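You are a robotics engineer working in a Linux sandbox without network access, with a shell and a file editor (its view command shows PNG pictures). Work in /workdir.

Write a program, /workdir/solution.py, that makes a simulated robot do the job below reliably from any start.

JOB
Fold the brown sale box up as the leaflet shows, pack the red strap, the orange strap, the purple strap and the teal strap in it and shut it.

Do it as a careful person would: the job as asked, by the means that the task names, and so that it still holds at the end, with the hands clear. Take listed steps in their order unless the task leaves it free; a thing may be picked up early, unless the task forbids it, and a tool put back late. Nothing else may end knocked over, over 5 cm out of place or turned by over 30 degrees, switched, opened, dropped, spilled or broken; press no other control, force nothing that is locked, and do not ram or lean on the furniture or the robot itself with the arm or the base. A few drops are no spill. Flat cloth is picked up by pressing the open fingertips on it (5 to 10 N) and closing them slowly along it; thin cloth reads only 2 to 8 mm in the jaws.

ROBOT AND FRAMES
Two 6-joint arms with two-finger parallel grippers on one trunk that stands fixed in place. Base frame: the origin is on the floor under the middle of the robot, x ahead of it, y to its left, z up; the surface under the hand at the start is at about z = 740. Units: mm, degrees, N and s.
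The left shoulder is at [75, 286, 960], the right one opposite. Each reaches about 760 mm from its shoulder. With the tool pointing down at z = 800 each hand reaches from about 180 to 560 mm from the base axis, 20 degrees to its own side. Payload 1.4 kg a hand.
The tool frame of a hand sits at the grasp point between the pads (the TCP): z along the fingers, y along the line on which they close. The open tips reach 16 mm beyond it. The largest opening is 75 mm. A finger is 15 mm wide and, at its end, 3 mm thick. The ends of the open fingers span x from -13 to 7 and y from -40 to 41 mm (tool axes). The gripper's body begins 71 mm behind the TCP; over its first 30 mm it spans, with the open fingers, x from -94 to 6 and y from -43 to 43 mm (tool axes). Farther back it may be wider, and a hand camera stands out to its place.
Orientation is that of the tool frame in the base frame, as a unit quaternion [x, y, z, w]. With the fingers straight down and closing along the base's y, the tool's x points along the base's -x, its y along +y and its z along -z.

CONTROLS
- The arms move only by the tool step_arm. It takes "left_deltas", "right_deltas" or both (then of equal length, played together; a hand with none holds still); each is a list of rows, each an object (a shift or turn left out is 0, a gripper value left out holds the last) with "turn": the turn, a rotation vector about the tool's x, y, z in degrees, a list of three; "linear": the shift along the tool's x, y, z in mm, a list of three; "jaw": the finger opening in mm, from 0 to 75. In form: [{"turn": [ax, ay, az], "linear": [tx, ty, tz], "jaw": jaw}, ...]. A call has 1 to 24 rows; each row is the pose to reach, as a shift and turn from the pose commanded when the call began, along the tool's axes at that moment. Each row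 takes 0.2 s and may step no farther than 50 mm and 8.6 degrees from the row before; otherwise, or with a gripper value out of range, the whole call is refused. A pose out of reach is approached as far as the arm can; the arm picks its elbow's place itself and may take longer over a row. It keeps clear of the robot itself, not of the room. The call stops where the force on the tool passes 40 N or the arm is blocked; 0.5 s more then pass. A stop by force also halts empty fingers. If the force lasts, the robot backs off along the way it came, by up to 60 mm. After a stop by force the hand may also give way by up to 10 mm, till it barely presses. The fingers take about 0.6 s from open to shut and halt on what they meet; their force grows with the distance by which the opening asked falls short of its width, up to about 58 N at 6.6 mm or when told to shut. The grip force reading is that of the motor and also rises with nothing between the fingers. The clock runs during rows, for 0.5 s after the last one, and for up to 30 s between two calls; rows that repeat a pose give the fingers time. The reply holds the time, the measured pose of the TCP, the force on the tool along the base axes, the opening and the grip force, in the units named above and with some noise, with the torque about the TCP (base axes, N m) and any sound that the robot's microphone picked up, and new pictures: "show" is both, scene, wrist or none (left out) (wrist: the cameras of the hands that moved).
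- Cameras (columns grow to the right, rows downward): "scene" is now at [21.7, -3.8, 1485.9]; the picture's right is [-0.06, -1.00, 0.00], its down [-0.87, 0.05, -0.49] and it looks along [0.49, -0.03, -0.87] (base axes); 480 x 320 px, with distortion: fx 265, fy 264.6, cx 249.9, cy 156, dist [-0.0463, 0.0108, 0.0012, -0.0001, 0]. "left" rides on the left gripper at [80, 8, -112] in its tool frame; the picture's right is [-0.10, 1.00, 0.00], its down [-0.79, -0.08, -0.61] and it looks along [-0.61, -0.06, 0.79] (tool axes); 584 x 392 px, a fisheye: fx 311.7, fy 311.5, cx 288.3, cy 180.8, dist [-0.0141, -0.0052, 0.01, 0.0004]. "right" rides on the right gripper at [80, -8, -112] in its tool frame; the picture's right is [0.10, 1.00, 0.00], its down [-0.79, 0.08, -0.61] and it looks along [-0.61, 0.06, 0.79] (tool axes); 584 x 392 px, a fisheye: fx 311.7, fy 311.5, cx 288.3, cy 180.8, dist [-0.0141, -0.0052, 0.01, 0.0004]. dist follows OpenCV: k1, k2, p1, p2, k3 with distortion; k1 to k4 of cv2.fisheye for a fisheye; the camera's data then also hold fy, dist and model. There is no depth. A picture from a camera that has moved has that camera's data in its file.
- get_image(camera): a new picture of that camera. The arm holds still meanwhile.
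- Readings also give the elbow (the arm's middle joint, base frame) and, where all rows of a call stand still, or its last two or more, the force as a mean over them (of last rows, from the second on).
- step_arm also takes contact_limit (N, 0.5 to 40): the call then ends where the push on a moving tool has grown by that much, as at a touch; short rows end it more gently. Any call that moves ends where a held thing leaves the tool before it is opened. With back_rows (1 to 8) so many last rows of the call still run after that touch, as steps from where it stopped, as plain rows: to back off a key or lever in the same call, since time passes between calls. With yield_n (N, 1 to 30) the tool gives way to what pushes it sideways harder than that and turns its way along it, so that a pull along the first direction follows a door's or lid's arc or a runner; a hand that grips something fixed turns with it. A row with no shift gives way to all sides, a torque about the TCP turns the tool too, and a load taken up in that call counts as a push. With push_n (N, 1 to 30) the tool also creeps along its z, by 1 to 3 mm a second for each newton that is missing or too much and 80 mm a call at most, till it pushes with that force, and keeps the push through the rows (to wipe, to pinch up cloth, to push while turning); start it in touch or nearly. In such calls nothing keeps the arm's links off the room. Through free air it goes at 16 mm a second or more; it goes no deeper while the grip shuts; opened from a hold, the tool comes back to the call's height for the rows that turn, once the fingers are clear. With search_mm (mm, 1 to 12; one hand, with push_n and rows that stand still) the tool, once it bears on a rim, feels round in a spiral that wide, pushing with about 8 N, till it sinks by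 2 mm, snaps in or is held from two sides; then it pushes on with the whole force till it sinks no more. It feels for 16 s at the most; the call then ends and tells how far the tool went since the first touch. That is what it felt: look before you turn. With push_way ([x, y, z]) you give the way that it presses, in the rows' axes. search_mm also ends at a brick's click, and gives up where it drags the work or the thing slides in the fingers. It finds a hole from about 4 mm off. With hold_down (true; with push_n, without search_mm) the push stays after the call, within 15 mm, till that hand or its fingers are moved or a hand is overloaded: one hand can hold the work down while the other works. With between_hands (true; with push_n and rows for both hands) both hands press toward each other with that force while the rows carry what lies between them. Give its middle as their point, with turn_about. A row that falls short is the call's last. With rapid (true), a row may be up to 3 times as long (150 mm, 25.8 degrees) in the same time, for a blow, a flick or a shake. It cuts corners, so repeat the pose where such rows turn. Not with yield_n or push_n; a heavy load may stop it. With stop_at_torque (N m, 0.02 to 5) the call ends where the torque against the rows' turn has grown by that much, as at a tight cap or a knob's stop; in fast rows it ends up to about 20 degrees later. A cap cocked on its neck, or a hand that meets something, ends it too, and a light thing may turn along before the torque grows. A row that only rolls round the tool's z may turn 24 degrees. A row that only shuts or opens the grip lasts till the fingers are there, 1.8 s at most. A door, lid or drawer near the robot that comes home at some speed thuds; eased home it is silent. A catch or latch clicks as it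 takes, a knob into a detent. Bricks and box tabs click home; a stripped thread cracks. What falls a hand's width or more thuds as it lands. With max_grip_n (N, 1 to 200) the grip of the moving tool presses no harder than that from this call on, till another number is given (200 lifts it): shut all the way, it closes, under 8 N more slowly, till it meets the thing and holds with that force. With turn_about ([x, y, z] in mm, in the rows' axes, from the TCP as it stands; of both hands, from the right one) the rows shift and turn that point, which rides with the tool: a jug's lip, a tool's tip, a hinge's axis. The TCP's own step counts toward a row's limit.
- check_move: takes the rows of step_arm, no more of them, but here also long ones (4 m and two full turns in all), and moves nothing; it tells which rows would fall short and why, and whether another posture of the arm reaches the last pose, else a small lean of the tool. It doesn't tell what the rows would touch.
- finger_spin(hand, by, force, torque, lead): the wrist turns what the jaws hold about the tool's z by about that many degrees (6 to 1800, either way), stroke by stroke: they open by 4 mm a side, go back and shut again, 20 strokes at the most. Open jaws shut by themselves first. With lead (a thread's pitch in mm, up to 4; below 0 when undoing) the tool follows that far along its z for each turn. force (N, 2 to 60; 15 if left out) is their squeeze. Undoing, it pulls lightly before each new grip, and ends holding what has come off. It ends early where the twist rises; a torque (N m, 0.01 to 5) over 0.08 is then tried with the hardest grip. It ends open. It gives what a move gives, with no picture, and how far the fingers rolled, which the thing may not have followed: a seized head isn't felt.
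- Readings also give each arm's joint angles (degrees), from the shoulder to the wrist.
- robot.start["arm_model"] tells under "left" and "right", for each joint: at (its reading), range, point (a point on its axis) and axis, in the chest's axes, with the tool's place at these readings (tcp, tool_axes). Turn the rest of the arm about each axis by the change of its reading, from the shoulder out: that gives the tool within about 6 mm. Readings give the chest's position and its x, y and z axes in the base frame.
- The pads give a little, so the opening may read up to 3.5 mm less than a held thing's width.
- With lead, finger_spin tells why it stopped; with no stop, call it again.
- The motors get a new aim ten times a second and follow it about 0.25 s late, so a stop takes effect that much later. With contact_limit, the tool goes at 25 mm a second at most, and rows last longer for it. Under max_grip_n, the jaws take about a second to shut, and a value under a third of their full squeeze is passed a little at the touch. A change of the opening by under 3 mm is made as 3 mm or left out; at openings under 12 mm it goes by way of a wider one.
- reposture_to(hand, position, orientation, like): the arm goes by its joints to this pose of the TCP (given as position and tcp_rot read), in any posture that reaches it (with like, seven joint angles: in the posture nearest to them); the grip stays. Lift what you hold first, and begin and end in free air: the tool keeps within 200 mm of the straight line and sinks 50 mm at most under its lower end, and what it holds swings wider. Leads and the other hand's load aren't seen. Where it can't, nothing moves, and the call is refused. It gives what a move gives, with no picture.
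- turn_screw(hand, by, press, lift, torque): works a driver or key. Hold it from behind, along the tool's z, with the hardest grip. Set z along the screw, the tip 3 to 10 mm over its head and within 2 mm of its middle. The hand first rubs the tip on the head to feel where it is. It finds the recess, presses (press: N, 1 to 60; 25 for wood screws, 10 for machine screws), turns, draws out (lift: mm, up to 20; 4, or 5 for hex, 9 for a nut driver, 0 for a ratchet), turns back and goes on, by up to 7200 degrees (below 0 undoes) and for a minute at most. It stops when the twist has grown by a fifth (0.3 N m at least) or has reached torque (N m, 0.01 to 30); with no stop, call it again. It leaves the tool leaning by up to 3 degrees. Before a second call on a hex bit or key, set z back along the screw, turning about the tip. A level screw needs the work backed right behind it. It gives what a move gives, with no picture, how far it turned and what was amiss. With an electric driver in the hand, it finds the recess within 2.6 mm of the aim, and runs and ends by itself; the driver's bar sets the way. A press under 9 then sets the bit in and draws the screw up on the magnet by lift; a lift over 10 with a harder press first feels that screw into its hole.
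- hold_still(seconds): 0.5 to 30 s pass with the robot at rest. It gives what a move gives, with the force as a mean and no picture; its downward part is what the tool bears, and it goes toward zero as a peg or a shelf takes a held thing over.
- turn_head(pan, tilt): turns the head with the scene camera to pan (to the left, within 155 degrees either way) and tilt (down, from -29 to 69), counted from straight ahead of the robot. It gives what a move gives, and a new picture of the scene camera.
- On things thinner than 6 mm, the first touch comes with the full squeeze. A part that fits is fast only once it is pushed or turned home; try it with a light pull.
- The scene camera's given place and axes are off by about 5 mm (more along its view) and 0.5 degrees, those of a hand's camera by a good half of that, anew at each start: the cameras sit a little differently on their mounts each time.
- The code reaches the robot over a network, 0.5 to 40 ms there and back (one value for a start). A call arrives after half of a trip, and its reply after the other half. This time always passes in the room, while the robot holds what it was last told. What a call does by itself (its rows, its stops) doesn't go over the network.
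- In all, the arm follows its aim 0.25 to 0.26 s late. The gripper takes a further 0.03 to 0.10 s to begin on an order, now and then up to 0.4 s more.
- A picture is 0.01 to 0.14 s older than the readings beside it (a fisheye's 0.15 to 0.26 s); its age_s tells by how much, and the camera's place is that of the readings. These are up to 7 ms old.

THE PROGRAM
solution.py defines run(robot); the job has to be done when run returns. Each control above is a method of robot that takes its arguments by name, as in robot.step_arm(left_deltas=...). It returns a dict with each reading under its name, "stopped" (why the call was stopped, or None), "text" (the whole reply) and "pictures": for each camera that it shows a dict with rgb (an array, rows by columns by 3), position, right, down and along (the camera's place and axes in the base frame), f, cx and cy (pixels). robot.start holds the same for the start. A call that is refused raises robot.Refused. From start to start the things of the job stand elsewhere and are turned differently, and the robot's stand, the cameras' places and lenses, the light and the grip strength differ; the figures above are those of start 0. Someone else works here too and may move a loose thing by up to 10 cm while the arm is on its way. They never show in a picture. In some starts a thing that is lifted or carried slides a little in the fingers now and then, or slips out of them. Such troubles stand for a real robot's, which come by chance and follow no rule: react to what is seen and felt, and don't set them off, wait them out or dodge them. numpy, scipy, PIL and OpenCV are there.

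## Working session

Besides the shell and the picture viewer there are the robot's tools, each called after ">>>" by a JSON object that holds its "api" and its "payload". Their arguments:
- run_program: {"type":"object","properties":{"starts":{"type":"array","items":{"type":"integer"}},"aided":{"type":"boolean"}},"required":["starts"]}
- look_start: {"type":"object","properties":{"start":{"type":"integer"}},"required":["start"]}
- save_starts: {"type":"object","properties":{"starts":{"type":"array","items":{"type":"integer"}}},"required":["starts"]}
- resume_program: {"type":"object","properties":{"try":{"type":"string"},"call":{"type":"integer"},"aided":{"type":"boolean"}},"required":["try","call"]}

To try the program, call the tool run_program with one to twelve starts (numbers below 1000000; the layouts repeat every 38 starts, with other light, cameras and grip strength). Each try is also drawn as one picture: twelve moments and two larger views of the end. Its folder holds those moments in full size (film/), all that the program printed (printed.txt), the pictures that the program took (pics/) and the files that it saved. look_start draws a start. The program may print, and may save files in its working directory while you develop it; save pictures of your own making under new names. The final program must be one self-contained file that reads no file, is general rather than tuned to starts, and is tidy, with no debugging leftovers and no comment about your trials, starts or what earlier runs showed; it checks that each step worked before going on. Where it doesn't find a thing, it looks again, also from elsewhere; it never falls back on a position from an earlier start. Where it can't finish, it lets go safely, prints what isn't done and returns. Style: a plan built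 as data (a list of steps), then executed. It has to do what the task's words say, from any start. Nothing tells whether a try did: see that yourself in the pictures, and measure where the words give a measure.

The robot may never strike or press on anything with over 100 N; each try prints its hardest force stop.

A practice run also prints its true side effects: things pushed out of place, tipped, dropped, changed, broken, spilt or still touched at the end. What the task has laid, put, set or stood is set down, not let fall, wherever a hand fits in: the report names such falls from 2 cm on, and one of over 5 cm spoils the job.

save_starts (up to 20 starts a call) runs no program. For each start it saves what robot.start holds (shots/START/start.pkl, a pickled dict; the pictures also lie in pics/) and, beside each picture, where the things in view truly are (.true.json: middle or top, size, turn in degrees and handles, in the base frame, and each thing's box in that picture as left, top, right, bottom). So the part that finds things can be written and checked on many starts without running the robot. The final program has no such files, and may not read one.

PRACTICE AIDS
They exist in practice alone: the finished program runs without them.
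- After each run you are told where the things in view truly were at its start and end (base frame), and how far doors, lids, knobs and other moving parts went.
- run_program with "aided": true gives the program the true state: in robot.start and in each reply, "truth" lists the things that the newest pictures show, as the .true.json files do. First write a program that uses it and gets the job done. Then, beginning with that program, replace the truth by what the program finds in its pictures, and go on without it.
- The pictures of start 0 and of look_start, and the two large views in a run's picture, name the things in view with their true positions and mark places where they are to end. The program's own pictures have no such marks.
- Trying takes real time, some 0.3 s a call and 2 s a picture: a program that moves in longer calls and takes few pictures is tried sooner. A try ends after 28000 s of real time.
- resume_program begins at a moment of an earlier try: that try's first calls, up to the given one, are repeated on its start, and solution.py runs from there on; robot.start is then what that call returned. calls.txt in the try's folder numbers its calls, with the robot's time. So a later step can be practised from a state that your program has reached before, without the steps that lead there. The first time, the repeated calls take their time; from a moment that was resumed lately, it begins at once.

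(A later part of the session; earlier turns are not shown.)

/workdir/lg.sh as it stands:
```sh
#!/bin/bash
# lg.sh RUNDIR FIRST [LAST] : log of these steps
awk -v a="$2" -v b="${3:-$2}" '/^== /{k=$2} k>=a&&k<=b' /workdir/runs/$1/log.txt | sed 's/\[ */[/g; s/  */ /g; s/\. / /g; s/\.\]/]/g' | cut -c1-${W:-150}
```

```bash
cd /workdir && W=230 ./lg.sh 135_start33 1 1 | head -40; cat src/b_kin.py; sed -n 1,60p src/a_math.py | grep -n "def tool" -A8; grep -n "def tool" -A8 src/a_math.py
```

```text
== 1 move the straps out of the way | call 24 t44 edge 253.0 end 574.0 work [397 -36 0]
 chk left hand would fall short: row 4 (row 4: the arm would meet the robot's body; short by 28.0 mm and 0.0 degrees; no clear posture reaches the last pose from here; it does with the tool turned by [-12.0, 8.0, -2.0] degrees abo
 chk left hand would fall short: row 4 (row 4: the arm would meet the robot's body; short by 52.0 mm and 0.0 degrees; no clear posture reaches the last pose from here; it does with the tool turned by [-24.0, 17.0, -7.0] degrees ab
 strap orange l [292.2 372.9] plane[-1.6 -0.2] ([291.0, 370.0, 750.0], 0)
 chk left hand would fall short: row 4 (row 4: the arm would meet the robot's body; short by 26.0 mm and 0.0 degrees; no clear posture reaches the last pose from here; it does with the tool turned by [-12.0, 8.0, -2.0] degrees abo
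 chk left hand would fall short: row 4 (row 4: the arm would meet the robot's body; short by 50.0 mm and 0.0 degrees; no clear posture reaches the last pose from here; it does with the tool turned by [-3.0, 15.0, 0.0] degrees abou
 !! left hand OOR: row 2 (row 2: the arm would meet the robot's body; short by 9.0 mm and 0.0 degrees)
Trouble in "move the straps out of the way": left hand out of reach, approached as far as the arm can: row 2 (row 2: the arm would meet the robot's body; short by 9.0 mm and 0.0 degrees)
 v7 s 0.97 box [492.4 85.2 17.7] err [2.4 0.2 0.7] 
 strap orange s [290.7 367.6] ([291.0, 370.0, 750.0], 0)
 chk left hand would fall short: row 4 (row 4: the arm would meet the robot's body; short by 27.0 mm and 0.0 degrees; no clear posture reaches the last pose from here; it does with the tool turned by [-12.0, 8.0, -2.0] degrees abo
 chk left hand would fall short: row 4 (row 4: the arm would meet the robot's body; short by 52.0 mm and 0.0 degrees; no clear posture reaches the last pose from here; it does with the tool turned by [-23.0, 17.0, -7.0] degrees ab
 strap orange l [291 372.5] plane[-1.2 -0.6] ([291.0, 370.0, 750.0], 0)
 chk left hand would fall short: row 4 (row 4: the arm would meet the robot's body; short by 27.0 mm and 0.0 degrees; no clear posture reaches the last pose from here; it does with the tool turned by [-12.0, 8.0, -2.0] degrees abo
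 chk left hand would fall short: row 4 (row 4: the arm would meet the robot's body; short by 50.0 mm and 0.0 degrees; no clear posture reaches the last pose from here; it does with the tool turned by [-3.0, 15.0, 0.0] degrees abou
 !! left hand OOR: row 2 (row 2: the arm would meet the robot's body; short by 11.0 mm and 0.0 degrees)
Trouble in "move the straps out of the way": left hand out of reach, approached as far as the arm can: row 2 (row 2: the arm would meet the robot's body; short by 11.0 mm and 0.0 degrees)
 v8 s 0.97 box [492.4 85.2 17.7] err [2.4 0.2 0.7] 
 strap orange s [290.7 367.6] ([291.0, 370.0, 750.0], 0)
 chk left hand would fall short: row 4 (row 4: the arm would meet the robot's body; short by 27.0 mm and 0.0 degrees; no clear posture reaches the last pose from here; it does with the tool turned by [-12.0, 8.0, -2.0] degrees abo
 chk left hand would fall short: row 4 (row 4: the arm would meet the robot's body; short by 52.0 mm and 0.0 degrees; no clear posture reaches the last pose from here; it does with the tool turned by [-23.0, 17.0, -7.0] degrees ab
 strap orange l [291.4 372.6] plane[-0.7 -0.5] ([291.0, 370.0, 750.0], 0)
 chk left hand would fall short: row 4 (row 4: the arm would meet the robot's body; short by 27.0 mm and 0.0 degrees; no clear posture reaches the last pose from here; it does with the tool turned by [-12.0, 8.0, -2.0] degrees abo
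 chk left hand would fall short: row 4 (row 4: the arm would meet the robot's body; short by 50.0 mm and 0.0 degrees; no clear posture reaches the last pose from here; it does with the tool turned by [-3.0, 15.0, 0.0] degrees abou
 !! left hand OOR: row 2 (row 2: the arm would meet the robot's body; short by 9.0 mm and 0.0 degrees)
Trouble in "move the straps out of the way": left hand out of reach, approached as far as the arm can: row 2 (row 2: the arm would meet the robot's body; short by 9.0 mm and 0.0 degrees)
 v9 s 0.97 box [492.5 85.2 17.7] err [2.5 0.2 0.7] 
 strap orange s [290.7 367.6] ([291.0, 370.0, 750.0], 0)
 chk left hand would fall short: row 4 (row 4: the arm would meet the robot's body; short by 27.0 mm and 0.0 degrees; no clear posture reaches the last pose from here; it does with the tool turned by [-12.0, 8.0, -2.0] degrees abo
 chk left hand would fall short: row 4 (row 4: the arm would meet the robot's body; short by 52.0 mm and 0.0 degrees; no clear posture reaches the last pose from here; it does with the tool turned by [-23.0, 17.0, -7.0] degrees ab
 strap orange l [290.9 372.5] plane[-0.2 -0.4] ([291.0, 370.0, 750.0], 0)
 chk left hand would fall short: row 4 (row 4: the arm would meet the robot's body; short by 27.0 mm and 0.0 degrees; no clear posture reaches the last pose from here; it does with the tool turned by [-12.0, 8.0, -2.0] degrees abo
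 chk left hand would fall short: row 4 (row 4: the arm would meet the robot's body; short by 50.0 mm and 0.0 degrees; no clear posture reaches the last pose from here; it does with the tool turned by [-3.0, 15.0, 0.0] degrees abou
 !! left hand OOR: row 2 (row 2: the arm would meet the robot's body; short by 9.0 mm and 0.0 degrees)
Trouble in "move the straps out of the way": left hand out of reach, approached as far as the arm can: row 2 (row 2: the arm would meet the robot's body; short by 9.0 mm and 0.0 degrees)
 v10 s 0.97 box [492.5 85.2 17.7] err [2.5 0.2 0.7] 
 strap orange s [290.7 367.6] ([291.0, 370.0, 750.0], 0)
 chk left hand would fall short: row 4 (row 4: the arm would meet the robot's body; short by 27.0 mm and 0.0 degrees; no clear posture reaches the last pose from here; it does with the tool turned by [-12.0, 8.0, -2.0] degrees abo
 chk left hand would fall short: row 4 (row 4: the arm would meet the robot's body; short by 52.0 mm and 0.0 degrees; no clear posture reaches the last pose from here; it does with the tool turned by [-23.0, 17.0, -7.0] degrees ab
 strap orange l [291.4 372.6] plane[-1.4 -0.1] ([291.0, 370.0, 750.0], 0)

class Chain:
    """Kinematics of one arm; angles in radians."""
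    JOINTS = [0, 1, 3, 4, 5, 6]
    STRAIGHT = np.radians(14)

    def __init__(self, start, hand):
        model = start['arm_model'][hand]
        chest = frame(np.array(start['chest axes'], float).T, start['chest position'])
        pick = lambda key: np.array(model[key], float)[self.JOINTS]
        self.at, self.limits = np.radians(pick('at')), np.radians(pick('range'))
        self.limits[2, 0] = self.STRAIGHT
        self.points, self.axes = apply(chest, pick('point')), unit(pick('axis') @ chest[:3, :3].T)
        self.home = chest @ frame(expm(logm(np.array(model['tool_axes'], float).T)), model['tcp'])

    def forward(self, q):
        """Tool pose, its Jacobian, and a point on each joint's axis."""
        R, t, points, axes = np.eye(3), np.zeros(3), [], []
        for turn, point, axis in zip(expm(self.axes * (q - self.at)[:, None]), self.points, self.axes):
            points.append(R @ point + t)
            axes.append(R @ axis)
            t = t + R @ (point - turn @ point)
            R = R @ turn
        T, points, axes = frame(R, t) @ self.home, np.array(points), np.array(axes)
        return T, np.r_[np.cross(axes, T[:3, 3] - points).T, axes.T], points

    def solve(self, T, q=None, offset=np.zeros(6), firm=200):
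        """Joint angles for T, and the degrees left to the nearest limit (below 0: out of reach).  Out of
        reach, the tool leans the more to get to its place, the less firm its turn is."""
        q = np.radians([0, 20, 80, 50, 90, 0.]) if q is None else q.copy()
        weight, elbow = vec(1, 1, 1, firm, firm, firm), np.eye(6)[2]
        least_squares = lambda J, e: np.linalg.solve(J.T @ J + 25 * np.eye(6), J.T @ e)
        for _ in range(30):
            now, J, _ = self.forward(q)
            e, J = gap(T, now) * weight, J * weight[:, None]
            step, left = least_squares(J, e), elbow * (self.STRAIGHT + offset - q)
            if step[2] < left[2]:
                step = left + least_squares(J * (1 - elbow), e - J @ left)
            if np.linalg.norm(J @ step) < .05:
                break
            q += step * min(1, .45 / np.abs(step).max())
        room = np.degrees(np.minimum(q - offset - self.limits[:, 0], self.limits[:, 1] - q + offset).min())
        return q, room - np.linalg.norm(e)
97:def tool(body, toward=0., tilt=0.):
98-    """Fingers down with the gripper's body on the side of heading `body`, then leant so that
99-    they point toward heading `toward`."""
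100-    return rot(heading(toward - 90), tilt) @ rot(Z, body) @ DOWN
101-
102-
103-
104-TABLE = frame(p=(0, 0, 740.))
```

View /workdir/runs/135_start33/film.png

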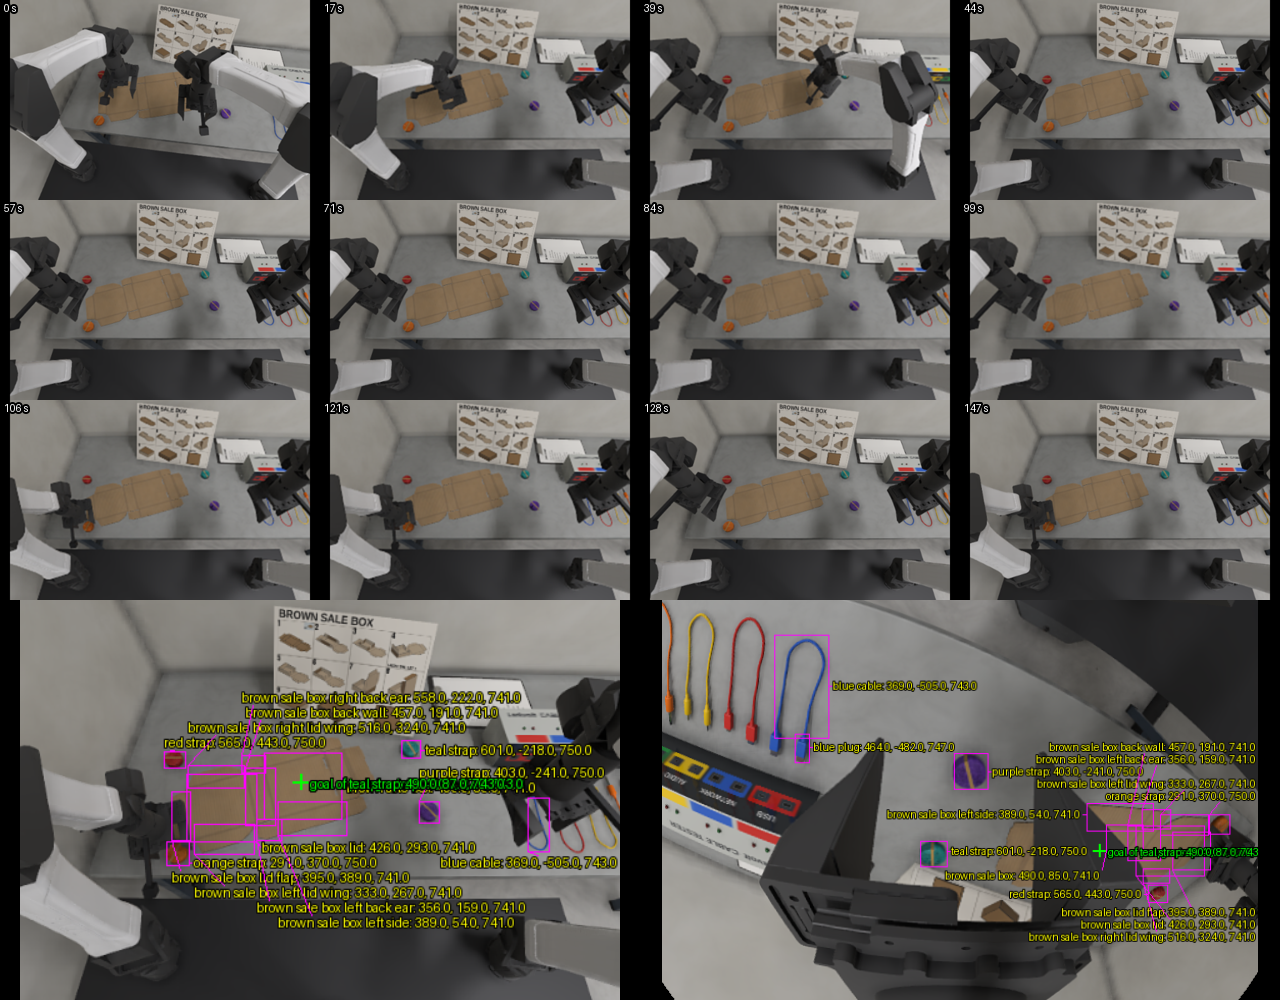

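```bash
cd /workdir && wc -l src/*.py && sed -n 1,200p src/h_ops.py
```

```text
  104 src/a_math.py
   43 src/b_kin.py
   80 src/c_model.py
  109 src/d_view.py
  256 src/e_world.py
  222 src/f_hand.py
  130 src/g_job.py
  730 src/h_ops.py
   57 src/i_plan.py
   99 src/x_dev.py
 1830 total


# Rectangles in the box frame: the flat blank, and where the fingers need the table round it.
BLANK = [((-SIDE_EDGE, -INNER), (SIDE_EDGE, 290)), ((-SIDE, -INNER_EDGE), (SIDE, FLAP_EDGE))]
FINGER_ROOM = [((-25, -260), (45, 0)), ((-25, 0), (25, FLAP_EDGE + 30)), ((-150, 200), (150, 250)), ((-155, -55), (155, -5))]
WALL_ROOM, REACH = 110, 695


def distances(spot):
    return np.linalg.norm(GRID[..., :2] - spot[:2], axis=2)


def from_areas(box, areas, points):
    """How far points on the table are from the nearest of these rectangles."""
    local = apply(inv(box) @ TABLE, points)[..., :2]
    return np.min([np.linalg.norm(local - np.clip(local, low, high), axis=-1) for low, high in areas], 0)


def find_everything(job):
    """Finds the box, the table's edge and the straps, and has each hand learn its errors by the box."""
    world = job.world
    job.robot.turn_head(pan=0, tilt=60)
    overview = job.survey()
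    for hand, side in ((job.left, 1), (job.right, -1)):
        centre = (apply(inv(TABLE) @ world.box(), (0, 75 + 110 * side * world.mirror, 0)) + (360, 110 * side, 0)) / 2
        views = []
        for shift, R in (((-30, 20 * side, 140), tool(0)), ((-20, -20 * side, 100), tool(-80 * side, -60 * side, 15)),
                         ((0, 0, 100), tool(40 * side, -30 * side, 20))):
            job.alone(hand).travel(Aim(centre + shift, R, 75), TABLE)
            views.append(hand.view())
        world.calibrate_mount(views)
        if sum(world.update(view) for view in views) < 2:
            raise Trouble(f'the {hand.name} hand does not see the box where the head saw it')
    straps = np.min([distances(job.strap(colour)) for colour in STRAPS], 0)
    job.edge, job.end, job.bare = world.bare_table(overview, (straps < 55) | (from_areas(world.box(), BLANK, GRID) < 20))
    leftmost = job.end - 475 - 75 * world.mirror  # The wrists need room by the wall, and by what stands on the right.
    job.work = vec(np.clip(job.edge + 85, 397, 420), np.clip(-90 * world.mirror, leftmost - 60, leftmost), 0)


def strap_aim(spot, body, tilt, jaw, up=0, speed=200):
    """The fingers round a strap that lies at this spot, or so much above it."""
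    R = tool(body, body, tilt)
    return Aim(spot + (12 + up) * Z + 6 * R[:, 2] + (lowest_corner(R) - 1) * R[:, 0], R, jaw, speed=speed)


def strap_path(spot, body, tilt):
    return [strap_aim(spot, body, tilt, 75, up) for up in (65, 0)]


def reach_for(hand, spot, tilts):
    """The place, heading and tilt at which the fingers take a strap.  They hold a far one by its near part."""
    out, body = hand.from_shoulder(spot, TABLE) * (1, 1, 0), hand.outward(spot, TABLE)
    spot = spot - unit(out) * max(0, np.linalg.norm(out) - REACH)
    return spot, body, hand.choose(tilts, lambda tilt: strap_path(spot, body, tilt), TABLE)


def sight(job, hand, colour, tilts):
    """Brings the hand over a strap, or short of it if the tool leans much; returns its place as the hand sees it."""
    for _ in range(4):
        spot = job.strap(colour)
        place, body, tilt = reach_for(hand, spot, tilts)
        job.alone(hand).travel(strap_aim(place - max(0, 2 * tilt - 60) * heading(body), body, tilt, 75, 65), TABLE)
        view = hand.view()
        job.world.age(hand.name, hand.q)
        seen, _ = job.world.find_strap(view, colour, close=True), job.straps.pop(colour)
        if seen is not None:
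            job.straps[colour] = seen
            if np.linalg.norm(seen - spot) < 25:
                return seen
    raise Trouble(f'the {colour} strap is not where it was')


def pick(job, hand, colour, tilts, *goal, within=None):
    """Takes a strap by its rim, with the tool leaning outward by the first of the tilts that also suits the goal."""
    tilts = [tilt for tilt in tilts if hand.room(strap_path(*goal, tilt), within) > 0] or tilts
    spot, body, tilt = reach_for(hand, sight(job, hand, colour, tilts), tilts)
    up = max(0, (tilt - 40) / 2)
    hand.go(strap_aim(spot, body, tilt, 75, 24), within=TABLE)
    hand.settle(2)
    del job.straps[colour]
    hand.go(strap_aim(spot, body, tilt, 75, up, 60), strap_aim(spot, body, tilt, 0, up), within=TABLE, rest=7, max_grip_n=20)
    hand.go(strap_aim(spot, body, tilt, 0, 15, speed=80), within=TABLE, rest=1)
    hand.carries = (colour, tilt, spot)
    check_grip(hand)


def check_grip(hand):
    if not 1.5 * STRAP_RADIUS < hand.width < 2.3 * STRAP_RADIUS:
        colour, hand.carries = hand.carries[0], None
        raise Trouble(f'the {colour} strap is not in the fingers')


def carry(hand, spot, body, within=None):
    hand.travel(strap_aim(spot, body, hand.carries[1], 0, 62), within)
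    check_grip(hand)


def set_down(hand, spot, body, within=None):
    """Lowers the strap that the hand carries onto the spot, and lets go of it there."""
    tilt = hand.carries[1]
    hand.go(strap_aim(spot, body, tilt, 0, 28, speed=120), within=within)
    hand.settle(2)
    check_grip(hand)
    hand.go(strap_aim(spot, body, tilt, 0, speed=60), within=within, rest=2)
    hand.carries, jaw = None, hand.width + 11
    hand.go(strap_aim(spot, body, tilt, jaw), within=within)
    hand.go(strap_aim(spot, body, tilt, jaw, 20, speed=80), strap_aim(spot, body, tilt, jaw, 65), within=within)


def clearance(job, points):
    """How far points on the table are from all that the blank sweeps on its way to the work place,
    and from where the fingers need room there."""
    world = job.world
    swept = [from_areas(world.box(x), BLANK, points) for x in np.linspace(world.x[:3], job.work, 8)]
    return np.min(swept + [from_areas(world.box(job.work), FINGER_ROOM, points)], 0)


def free_spot(job, hand, colour):
    """Bare table near a strap, within easy reach, clear of the work and the other straps, with room
    for the gripper's body beyond it."""
    others = np.min([distances(job.strap(other)) for other in STRAPS if other != colour], 0)
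    beyond, x, y = np.roll(job.bare, -int(70 / CELL), 0), GRID[..., 0], GRID[..., 1]
    rooms = ((clearance(job, GRID), 60, 42), (others, 90, 65), (job.bare, 50, 32), (beyond, 55, 0),
             (x - job.edge, 60, 45), (job.end - y, WALL_ROOM + 10, 80), (y + NARROW, 5, 0),
             (230 - np.abs(distances(hand.chain.points[0]) - 370), 110, 0))
    cost = distances(job.strap(colour)) + sum(20 * np.maximum(0, wanted - room) + 200 * np.maximum(0, needed - room)
                                              for room, wanted, needed in rooms)
    return GRID[np.unravel_index(cost.argmin(), cost.shape)]


def make_handy(job, colour, clear=-1):
    """Moves a strap aside if it lies far off, by the wall or by what stands on the right, or not so clear of the work."""
    for _ in range(4):
        put_back(job)
        spot = job.strap(colour)
        hand, cramped = job.nearest(spot), not -NARROW < spot[1] < job.end - WALL_ROOM
        if not cramped and clearance(job, spot) > clear and hand.room(strap_path(spot, hand.outward(spot, TABLE), 16), TABLE) > 5:
            return
        target = free_spot(job, hand, colour)
        if np.linalg.norm(target - spot) < 15:
            return
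        tilts = (39, 32, 46, 50, 24, 16, 8, 0) if cramped else (0, 8, 16, 24, 32, 39, 46, 50, -10, -20, -28)
        pick(job, hand, colour, tilts, target, hand.outward(target, TABLE), within=TABLE)
        carry(hand, target, hand.outward(target, TABLE), TABLE)
        set_down(hand, target, hand.outward(target, TABLE), TABLE)
        seen = job.world.find_strap(hand.view(), colour, close=True)
        if seen is None:
            raise Trouble(f'the {colour} strap is not where it was put')
        job.straps[colour] = seen


def make_room(job):
    put_back(job)
    for colour in STRAPS:
        if clearance(job, job.strap(colour)) < STRAP_RADIUS + 15:
            make_handy(job, colour, STRAP_RADIUS + 15)


def put_back(job):
    """Sets a strap that is still in a hand down where it was taken from."""
    for hand in job.hands:
        if hand.carries:
            spot = hand.carries[2]
            carry(hand, spot, hand.outward(spot, TABLE), TABLE)
            set_down(hand, spot, hand.outward(spot, TABLE), TABLE)


def drift(job):
    """How far the blank's ends are from the work place."""
    ends = [(0, -110, 0), (0, 225, 0)]
    return np.linalg.norm(apply(job.world.box(), ends) - apply(job.world.box(job.work), ends), axis=1).max()


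def square_up(job):
    """Slides the box to where both arms reach all round it, with a fingertip of each hand pressed on it."""
    world = job.world
    for _ in range(5):
        if drift(job) < 13:
            return
        on_table = lambda p, x=None: apply(inv(TABLE) @ world.box(x), p)
        on_lid = max([(x, y, CARD) for y in (255, 225, 195) for x in (0, 30, 60)],
                     key=lambda p: min(on_table(p)[0], max(job.edge + 35, 290)))
        places = {job.hand(FRONT_END): (0, -30, CARD), job.hand(LID_END): on_lid}
        tools = {}
        for hand, place in places.items():
            ends = [on_table(place), on_table(place, job.work)]
            body = hand.outward(np.mean(ends, 0), TABLE)
            tools[hand] = hand.choose([tool(body, body, tilt) for tilt in (0, 8, 16, 24, 32, 40, -10, -20)],
                                      lambda R: [Aim(p + up * Z, R, 0) for p in ends for up in (0, 70)], TABLE)
            hand.travel(Aim(ends[0] + 70 * Z, tools[hand], 0), TABLE)
            job.look(hand)
        steps = np.abs((job.work - world.x[:3]) * (1, 1, 200)).sum() / 12
        slip = np.clip(.3 * (job.work - world.x[:3]), (-10, -10, -.08), (10, 10, .08))
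        poses = np.linspace(world.x[:3], job.work + slip, 3 + int(steps))
        paths = {hand: np.array([on_table(place, x) for x in poses]) for hand, place in places.items()}
        tip = lambda hand, k, up=0, **options: Aim(paths[hand][k] + up * Z, tools[hand], 0, **options)
        together = lambda aims, rest: play({hand: hand.rows(aims(hand), TABLE, rest) for hand in paths})
        together(lambda hand: [tip(hand, 0, 8, speed=100)], 3)
        together(lambda hand: [tip(hand, 0, speed=30), tip(hand, 0, push=-10 * Z)], 2)
        together(lambda hand: [tip(hand, k + 1, push=5 * unit(way) - 10 * Z)
```

```bash
cd /workdir && cat src/f_hand.py
```

```text
class Aim:
    """Where a fingertip is to be and how the tool is to stand, the opening, and the force with
    which the tip is to press.  finger: -1 or 1 for the tip on that side of the tool's y, 0 for
    the point between the tips.  span: the opening that the jaws will truly have, if it differs."""

    def __init__(self, tip, R, jaw, finger=0, push=(0, 0, 0), span=None, speed=200):
        self.tip, self.R, self.jaw, self.push, self.speed = vec(*tip), R, np.clip(jaw, 0, 75), vec(*push), speed
        self.point = vec(lowest_corner(R), finger * (self.jaw if span is None else span) / 2, 16)

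    def pose(self, within):
        return within @ frame(self.R, self.tip - self.R @ self.point) @ handed(within)


def lowest_corner(R):
    """Tool x of the place on a fingertip's end that meets the table first."""
    return 1.2 - np.clip(35 * R[2, 0], -5.2, 5.2)


class Hand:
    """Moves one arm to true poses: its joint offsets, friction and softness are made up for.
    Aims are in the box frame unless another is named."""
    LAG = np.radians([.22, .9, .55, .55, .48, .42])
    STIFF = vec(80, 80, 80, 10, 10, 10) * 1000
    MOST_FOLDED = 152  # Degrees of the elbow; beyond them the forearm meets the trunk.

    def __init__(self, robot, world, name):
        self.robot, self.world, self.name, self.chain = robot, world, name, world.chain[name]
        self.other = self.post = self.carries = None
        self.clicks, self.jaw, self.in_step = 0, 75., False
        self.read(robot.start)
        self.forget()

    def read(self, reply):
        get = lambda key: reply[f'{self.name}_{key}']
        self.reading = frame(Rotation.from_quat(get('tcp_rot')).as_matrix(), get('position'))
        self.q = self.chain.solve(self.reading, np.radians(get('joint angles'))[Chain.JOINTS], np.full(6, -1.))[0]
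        self.width, self.force = get('grip_width'), vec(*get('force'))

    def take(self, reply):
        """Reads the reply to a move; returns why that has stopped.  A stop resets the commands of both hands."""
        stop = reply['stopped'] or next(iter(re.findall('.*out of reach.*', reply['text'])), None)
        self.clicks += len(re.findall('click', ''.join(re.findall('heard.*', reply['text']))))
        for hand in (self, self.other):
            hand.read(reply)
            hand.in_step = hand.in_step and not stop
        return stop

    def forget(self):
        """Gives up the goal: the arm is to stay where it is."""
        self.goal, self.sent, self.lag, self.load, self.push = self.q, self.q, np.zeros(6), np.zeros(6), np.zeros(3)

    def command_anew(self):
        """Rows count from the last command, which is unknown at the start and after a stop: this sets it."""
        T = self.chain.forward(self.sent)[0]
        try:
            self.in_step = True
            self.take(self.robot.reposture_to(
                hand=self.name, position=T[:3, 3].tolist(), like=np.insert(np.degrees(self.sent), 2, 0).tolist(),
                orientation=Rotation.from_matrix(T[:3, :3]).as_quat().tolist()))
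        except self.robot.Refused:
            self.in_step = False

    def frame(self, within):
        return self.world.box() if within is None else within

    def tip(self, aim, within=None):
        """Where the point of the tool that this aim speaks of is now."""
        within = self.frame(within)
        return apply(inv(within) @ self.world.tool(self.name, self.q) @ handed(within), aim.point)

    def from_shoulder(self, place, within=None):
        return vec(*place) - apply(inv(self.frame(within)), self.chain.points[0])

    def outward(self, place, within=None):
        return bearing(self.from_shoulder(place, within))

    def row(self, q, jaw, shift=(0, 0, 0)):
        D = inv(self.chain.forward(self.sent)[0]) @ frame(p=shift) @ self.chain.forward(q)[0]
        return dict(linear=D[:3, 3].tolist(), turn=np.degrees(logm(D[:3, :3])).tolist(), jaw=float(jaw))

    def against_body(self, postures):
        """Asks the robot by how many mm its own body keeps the arm from these postures, with a margin."""
        if min(self.chain.forward(q)[0][0, 3] for q in postures) > 360:
            return 0
        margin = vec(-10, -8 * np.sign(self.chain.points[0, 1]), -15)
        rows = [self.row(q, self.jaw, margin) for q in (*np.linspace(self.sent, postures[0], 4)[1:3], *postures)]
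        text = self.robot.check_move(**{self.name + '_deltas': rows})['text']
        return max(map(float, re.findall(r'body; short by ([\d.]+)', text)), default=0)

    def bent(self, q, arm, push):
        """How far the joints give when a point of the tool, so far from the TCP, presses with this force."""
        return self.chain.forward(q)[1].T @ np.r_[push, np.cross(arm, push)] / self.STIFF

    def elbow(self, aim):
        return np.degrees(self.world.joints(self.name, aim.pose(self.world.box()))[0][2])

    def room(self, aims, within=None):
        """Degrees that the joints have to spare at the worst of these aims."""
        q, postures, least, within = None, [], np.inf, self.frame(within)
        for aim in aims:
            q, room = self.world.joints(self.name, aim.pose(within), q)
            least = min(least, room, self.MOST_FOLDED - np.degrees(q[2]))
            postures.append(q + self.bent(q, within[:3, :3] @ aim.R @ aim.point, within[:3, :3] @ aim.push))
        short = least > -3 and self.against_body(postures)
        return min(least, -short / 25) if short else least

    def choose(self, options, aims_for, within=None):
        """The first option whose aims the arm reaches with room to spare, else the best one."""
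        rooms = []
        for option in options:
            rooms.append(self.room(aims_for(option), within))
            if rooms[-1] > 5:
                break
        if max(rooms) < -3:
            raise Trouble(f'the {self.name} hand does not reach that far')
        return options[int(np.argmax(rooms))]

    def rows(self, aims, within=None, rest=3, exact=True):
        """Joint commands and openings that lead through the aims and rest there for some rows.  The
        jaws answer sooner than the arm, so they get their orders a row later."""
        within, commands, jaws = self.frame(within), [], [self.jaw]
        goal, lag, load, push = self.goal, self.lag, self.load, self.push
        for aim in aims:
            start, end = self.world.tool(self.name, goal), aim.pose(within)
            point = apply(handed(within), aim.point)
            a, b, turn = apply(start, point), apply(end, point), gap(end, start)[3:]
            first, change, touches = push, within[:3, :3] @ aim.push - push, not push.any()
            count = int(np.ceil(max(1, np.linalg.norm(change) / (3.5 if touches else 8),
                                    5 * np.linalg.norm(b - a) / aim.speed,
                                    np.degrees(np.linalg.norm(turn)) / min(7, aim.speed / 10))))
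            for part in np.arange(1, count + 1) / count:
                R, push = expm(turn * part) @ start[:3, :3], first + change * part ** (1 + touches)
                T = frame(R, a + (b - a) * part - R @ point)
                q, room = self.world.joints(self.name, T, goal, 200 if exact else 40)
                if exact and room < -8:
                    raise Trouble(f'the {self.name} hand does not reach that far')
                q = np.clip(q, *(self.chain.limits + np.radians([1, -1])).T)
                bend = self.bent(q, R @ point, push)
                goal, load, lag = q, bend, np.clip(lag + 3 * (q + bend - goal - load), -self.LAG, self.LAG)
                commands.append(goal + load + lag)
                jaws.append(aim.jaw)
        self.goal, self.lag, self.load, self.push, self.jaw, self.post = goal, lag, load, push, jaws[-1], None
        rest = max(rest, jaws[-1] != jaws[-2])
        return list(zip(commands + commands[-1:] * rest, jaws + jaws[-1:] * rest))

    def go(self, *aims, within=None, rest=3, **options):
        play({self: self.rows(aims, within, rest)}, **options)

    def travel(self, aim, within=None, rest=3):
        """Up, over the box and down to the aim; the wrist turns the way round that its joints allow."""
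        start, end = self.world.tool(self.name, self.goal), aim.pose(self.frame(within))
        a, b = (apply(inv(TABLE) @ T, (lowest_corner(T), 0, 16)) for T in (start, end))
        rows = self.rows([Aim(a, start[:3, :3], self.jaw)], TABLE, 0) if self.push.any() else []
        if np.linalg.norm(gap(end, start) * (1, 1, 0, 60, 60, 60)) > 45:
            line, marks = np.linspace(a, b, 7), apply(inv(TABLE) @ self.world.box(), self.world.marks()[0])
            near = np.linalg.norm(marks[:, None, :2] - line[:, :2], axis=2).min(1) < 110
            lift = lambda p: np.r_[p[:2], max(p[2], marks[near, 2].max(initial=40) + 30)]
            joints = np.linspace(self.goal, self.world.joints(self.name, end)[0], 7)
            turns = [self.world.tool(self.name, q)[:3, :3] for q in joints]
            ways = zip(np.linspace(lift(a), lift(b), 7), turns, [self.jaw] + 6 * [aim.jaw])
            rows += self.rows([Aim(*way) for way in ways], TABLE, 0, exact=False)
        play({self: rows + self.rows([aim], within, rest)})

    def settle(self, good=1., tries=2):
        """Works off what friction has left of the way to the goal."""
        for _ in range(tries):
            J, short, lag = self.chain.forward(self.q)[1], self.goal - self.q, self.sent - self.q
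            if np.linalg.norm(J[:3] @ short) < good:
                break
            way, matters = np.sign(short), np.abs(short) * np.linalg.norm(J[:3], axis=0) > .4
            self.lag = np.where(matters, way * np.maximum(way * lag, .8 * self.LAG), lag - short)
            play({self: [(self.goal + self.lag, self.jaw)] * 3})

    def wait(self, rows, **options):
        play({self: [(self.sent, self.jaw)] * rows}, **options)

    def finish_shutting(self, width):
        """The jaws may begin late and shut slowly: gives them time to come down to this opening."""
        for _ in range(4):
            if self.width > width:
                self.wait(3)

    def view(self):
        return Picture(self.robot.get_image(camera=self.name)['pictures'][self.name], self)


def play(rows, **options):
    """Sends joint commands for one hand or both.  Card that slides out from between the fingers
    stops the rows, and so may a lagging arm; then they are taken up again."""
    first, lagged = next(iter(rows)), False
    while any(rows.values()):
        for hand in 3 * (first, first.other):
            if not hand.in_step:
                hand.command_anew()
        for hand in rows:
            hand.sent = hand.sent if hand.in_step else hand.q
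        deltas, sent, left = {}, {hand: hand.sent for hand in rows}, []
        while len(left) < 24 and any(rows.values()):
            whole = True
            for hand, commands in rows.items():
                q, jaw = commands[0] if commands else (sent[hand], hand.jaw)
                d = gap(hand.chain.forward(q)[0], hand.chain.forward(sent[hand])[0])
                parts = int(max(np.linalg.norm(d[:3]) / 48, np.degrees(np.linalg.norm(d[3:])) / 8.3)) + 1
                sent[hand], whole = sent[hand] + (q - sent[hand]) / parts, whole and parts == 1
                deltas.setdefault(hand.name + '_deltas', []).append(hand.row(sent[hand], jaw))
            left.append(rows)
            rows = {hand: commands[whole:] for hand, commands in rows.items()}
        stop = first.take(first.robot.step_arm(**deltas, **options))
        for hand in rows:
            hand.sent = sent[hand]
        if stop:
            lags = 'blocked' in stop and not lagged and all(np.linalg.norm(hand.force) < 15 for hand in rows)
            row, lagged = re.search(r'row (\d+)', stop), lagged or lags
            if not (row and (lags or 'held thing left' in stop)):
                for hand in rows:
                    hand.forget()
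                raise Trouble(stop)
            rows = left[min(int(row[1]), len(left)) - 1]
            for hand, commands in rows.items():
                hand.sent = commands[0][0] if commands else hand.sent
```

```bash
cd /workdir && cat src/a_math.py src/b_kin.py src/g_job.py st.py mk.sh; ls runs | tail -12
```

```text
"""Folds the brown sale box as its leaflet shows, packs the four straps in it and shuts it.

One Kalman filter follows the box, each of its creases and the errors of both arms from the
pictures.  The card springs back by about half, so every panel is bent well past its place, again
and again, till it is seen to rest there.  The steps are listed in PLAN at the end.
"""
import re
from collections import namedtuple

import cv2
import numpy as np
from scipy.ndimage import map_coordinates
from scipy.spatial.transform import Rotation

X, Y, Z = np.eye(3)
DOWN = np.diag([-1., 1., -1.])
HANDS = ('left', 'right')


class Trouble(Exception):
    """Something did not work, or is not where it was."""


def vec(*v):
    return np.array(v, float)


def sin(deg):
    return np.sin(np.radians(deg))


def cos(deg):
    return np.cos(np.radians(deg))


def asin(ratio):
    return np.degrees(np.arcsin(np.clip(ratio, -1, 1)))


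def bearing(v):
    return np.degrees(np.arctan2(v[1], v[0]))


def unit(v):
    return v / np.linalg.norm(v, axis=-1, keepdims=True)


def expm(v):
    return Rotation.from_rotvec(v).as_matrix()


def logm(R):
    return Rotation.from_matrix(R).as_rotvec()


def rot(axis, deg):
    return expm(unit(np.asarray(axis, float)) * np.radians(deg))


def heading(deg):
    return rot(Z, deg) @ X


def wrap(deg):
    return (deg + 180) % 360 - 180


def frame(R=np.eye(3), p=(0, 0, 0)):
    T = np.eye(4)
    T[:3, :3], T[:3, 3] = R, p
    return T


def inv(T):
    return frame(T[:3, :3].T, -T[:3, :3].T @ T[:3, 3])


def apply(T, P):
    return np.asarray(P, float) @ T[:3, :3].T + T[:3, 3]


def handed(T):
    """Turns the y axis round if T is a mirrored frame."""
    return np.diag([1, np.sign(np.linalg.det(T)), 1, 1])


def nudge(T, d):
    """T shifted by d[:3] (mm) and turned in place by d[3:] (rad), in the axes it is given in."""
    return frame(expm(d[3:]) @ T[:3, :3], T[:3, 3] + d[:3])


def gap(T, U):
    """The d for which nudge(U, d) is T."""
    return np.r_[T[:3, 3] - U[:3, 3], logm(T[:3, :3] @ U[:3, :3].T)]


def tool(body, toward=0., tilt=0.):
    """Fingers down with the gripper's body on the side of heading `body`, then leant so that
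    they point toward heading `toward`."""
    return rot(heading(toward - 90), tilt) @ rot(Z, body) @ DOWN



TABLE = frame(p=(0, 0, 740.))

class Chain:
    """Kinematics of one arm; angles in radians."""
    JOINTS = [0, 1, 3, 4, 5, 6]
    STRAIGHT = np.radians(14)

    def __init__(self, start, hand):
        model = start['arm_model'][hand]
        chest = frame(np.array(start['chest axes'], float).T, start['chest position'])
        pick = lambda key: np.array(model[key], float)[self.JOINTS]
        self.at, self.limits = np.radians(pick('at')), np.radians(pick('range'))
        self.limits[2, 0] = self.STRAIGHT
        self.points, self.axes = apply(chest, pick('point')), unit(pick('axis') @ chest[:3, :3].T)
        self.home = chest @ frame(expm(logm(np.array(model['tool_axes'], float).T)), model['tcp'])

    def forward(self, q):
        """Tool pose, its Jacobian, and a point on each joint's axis."""
        R, t, points, axes = np.eye(3), np.zeros(3), [], []
        for turn, point, axis in zip(expm(self.axes * (q - self.at)[:, None]), self.points, self.axes):
            points.append(R @ point + t)
            axes.append(R @ axis)
            t = t + R @ (point - turn @ point)
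            R = R @ turn
        T, points, axes = frame(R, t) @ self.home, np.array(points), np.array(axes)
        return T, np.r_[np.cross(axes, T[:3, 3] - points).T, axes.T], points

    def solve(self, T, q=None, offset=np.zeros(6), firm=200):
        """Joint angles for T, and the degrees left to the nearest limit (below 0: out of reach).  Out of
        reach, the tool leans the more to get to its place, the less firm its turn is."""
        q = np.radians([0, 20, 80, 50, 90, 0.]) if q is None else q.copy()
        weight, elbow = vec(1, 1, 1, firm, firm, firm), np.eye(6)[2]
        least_squares = lambda J, e: np.linalg.solve(J.T @ J + 25 * np.eye(6), J.T @ e)
        for _ in range(30):
            now, J, _ = self.forward(q)
            e, J = gap(T, now) * weight, J * weight[:, None]
            step, left = least_squares(J, e), elbow * (self.STRAIGHT + offset - q)
            if step[2] < left[2]:
                step = left + least_squares(J * (1 - elbow), e - J @ left)
            if np.linalg.norm(J @ step) < .05:
                break
            q += step * min(1, .45 / np.abs(step).max())
        room = np.degrees(np.minimum(q - offset - self.limits[:, 0], self.limits[:, 1] - q + offset).min())
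        return q, room - np.linalg.norm(e)


LID_END, FRONT_END = 1, -1
STRAPS = ('red', 'orange', 'purple', 'teal')

# Ways to hold the box down: the end whose hand does it, the place, the tool, the opening, the force.
HOLDS = {'by the front': (FRONT_END, (0, -121, CARD), tool(90, 90, 38), 75, 12),
         'by the lid': (LID_END, (0, 150, CARD), tool(-90, -90, 35), 75, 15),
         'from behind': (LID_END, (0, 28, CARD), tool(-90, -90, 40), 75, 20),
         'by the base': (FRONT_END, (0, -36, CARD), tool(90, 90, 30), 60, 18),
         'by the rim': (FRONT_END, (0, -74, 51), tool(0, 90, 45), 0, 18)}


class Job:
    """The two hands and what they know of the table."""

    def __init__(self, robot):
        self.robot, self.world = robot, World(robot.start)
        self.left, self.right = self.hands = [Hand(robot, self.world, name) for name in HANDS]
        self.left.other, self.right.other = self.right, self.left
        self.found, self.seen, self.edge, self.end, self.bare, self.work = False, None, None, None, None, None
        self.straps, self.packed = {}, {}

    def hand(self, end):
        return self.left if end * self.world.mirror > 0 else self.right

    def aside(self, hand, x, y):
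        side = 1 if hand is self.left else -1
        hand.travel(Aim((x, side * y, 240), tool(-side * 20), 0 if hand.carries else 75), TABLE)

    def park(self, hand):
        if hand.post != 'parked':
            self.aside(hand, 240, 340)
            hand.post = 'parked'

    def alone(self, hand):
        self.park(hand.other)
        return hand

    def hold(self, how):
        """Has one hand hold the box down; returns the other."""
        end, place, R, jaw, force = HOLDS[how]
        hand, place = self.hand(end), vec(*place)
        if hand.post != how:
            self.alone(hand).travel(Aim(place + 70 * Z, R, jaw))
            self.look(hand)
            hand.go(Aim(place + 6 * Z, R, jaw, speed=100))
            hand.settle(1.5)
            press = Aim(place, R, jaw, push=-force * Z)
            hand.go(Aim(place, R, jaw, speed=30), press, rest=1)
            if not -13 < hand.tip(press)[2] - place[2] < 6:
                raise Trouble(f'the hand does not bear on the box {how}')
            hand.post = how
        return hand.other

    def views(self):
        """The table from the head, with the arms out of the way, and then from each hand."""
        for hand in self.hands:
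            self.park(hand)
        yield Picture(self.robot.get_image(camera='scene')['pictures']['scene'])
        for hand in self.hands:
            for place in ((300, 340), (400, 280), (380, 100)):
                self.aside(hand, *place)
                yield hand.view()
            self.park(hand)

    def survey(self):
        """Finds the box, wherever it is now; returns the view that shows it."""
        for view in self.views():
            self.seen = view
            self.world.loosen()
            if self.found and self.world.update(view):
                return view
            yaw = np.degrees(self.world.x[2])
            self.world.search_box(view, yaw + np.arange(-45, 46, 3) if self.found else np.arange(0, 360, 4))
            if self.world.update(view):
                self.found = True
                return view
        raise Trouble('the box is nowhere to be seen')

    def sees(self, hand):
        """Whether a picture from this hand shows the box; it brings the box and its creases up to date."""
        self.seen = hand.view()
        for shift, turn in ((2, 1), (10, 4)):
            self.world.loosen(shift, turn)
            if self.world.update(self.seen):
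                return True
        return False

    def look(self, hand):
        if not self.sees(hand):
            raise Trouble('the box is not where it was')
        return self.seen

    def angle(self, name):
        """The angle of a crease in the last view, also if that is far from what was expected."""
        if name in self.world.unsure():
            self.world.expect(name, 50, 35)
            self.world.update(self.seen)
        if name in self.world.unsure():
            raise Trouble(f'the {name} panel does not show')
        return self.world.angles()[name]

    def doubt(self, *names):
        """Has the next picture measure these creases anew, if they have been bent before."""
        for name in names:
            if self.world.angles()[name] > 12:
                self.world.expect(name, self.world.angles()[name], 20)

    def strap(self, colour):
        """Where a strap was last seen; it is looked for if that is not known."""
        if colour not in self.straps:
            spots = (self.world.find_strap(view, colour) for view in self.views())
            spot = next((spot for spot in spots if spot is not None), None)
            if spot is None:
                raise Trouble(f'the {colour} strap is nowhere to be seen')
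            self.straps[colour] = spot
        return self.straps[colour]

    def nearest(self, spot):
        return self.left if spot[1] > 0 else self.right

    def let_go(self):
        """Takes both hands off the box; a strap stays in its hand."""
        self.left.in_step = self.right.in_step = False
        for hand in sorted(self.hands, key=lambda hand: hand.post in HOLDS):
            if not hand.carries and hand.jaw < hand.width + 3:
                hand.jaw = min(hand.width + 15, 75)
                hand.wait(3)
            self.park(hand)
import pickle,os,numpy as np
os.system('cat /workdir/src/[a-i]_*.py > /workdir/lib.py')
from lib import *
np.set_printoptions(precision=1,suppress=True,linewidth=200)
def state(path):
    S=pickle.load(open(path,'rb'))
    class R: start=S['start']; Refused=KeyError
    rd=Hand.read; Hand.read=lambda h,r:h.__dict__.update(S[h.name]); job=Job(R); Hand.read=rd
    job.world.__dict__.update(S['w']); job.__dict__.update(S['job'])
    for h in job.hands: h.__dict__.update(S[h.name])
    return job
#!/bin/bash
# mk.sh LAST_STEP [state.pkl] : dev build (e.py appended if EXP=1)
cd /workdir
cat src/[a-i]_*.py > lib.py
cat lib.py src/x_dev.py > solution.py
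if [ -n "$2" ]; then python3 - "$2" >> solution.py <<'P'
import sys,base64,zlib,pickle
print("import base64,zlib\nSTATE=pickle.loads(zlib.decompress(base64.b64decode(%r)))"%base64.b64encode(zlib.compress(open(sys.argv[1],'rb').read())))
print('resume at call',pickle.load(open(sys.argv[1],'rb'))['spy']['n'],file=sys.stderr)
P
else echo "STATE=None" >> solution.py; fi
echo "TRIES=${TRIES:-8}; VERB[0]=${VERB:-0}" >> solution.py
echo "def go(job,k): steps(job,k,$1)" >> solution.py
if [ -n "$EXP" ]; then cat e.py >> solution.py; fi
python3 -m py_compile solution.py; date
131_start37
132_start37
133_start37
134_start37
135_start1
135_start11
135_start17
135_start20
135_start21
135_start23
135_start33
135_start37
```

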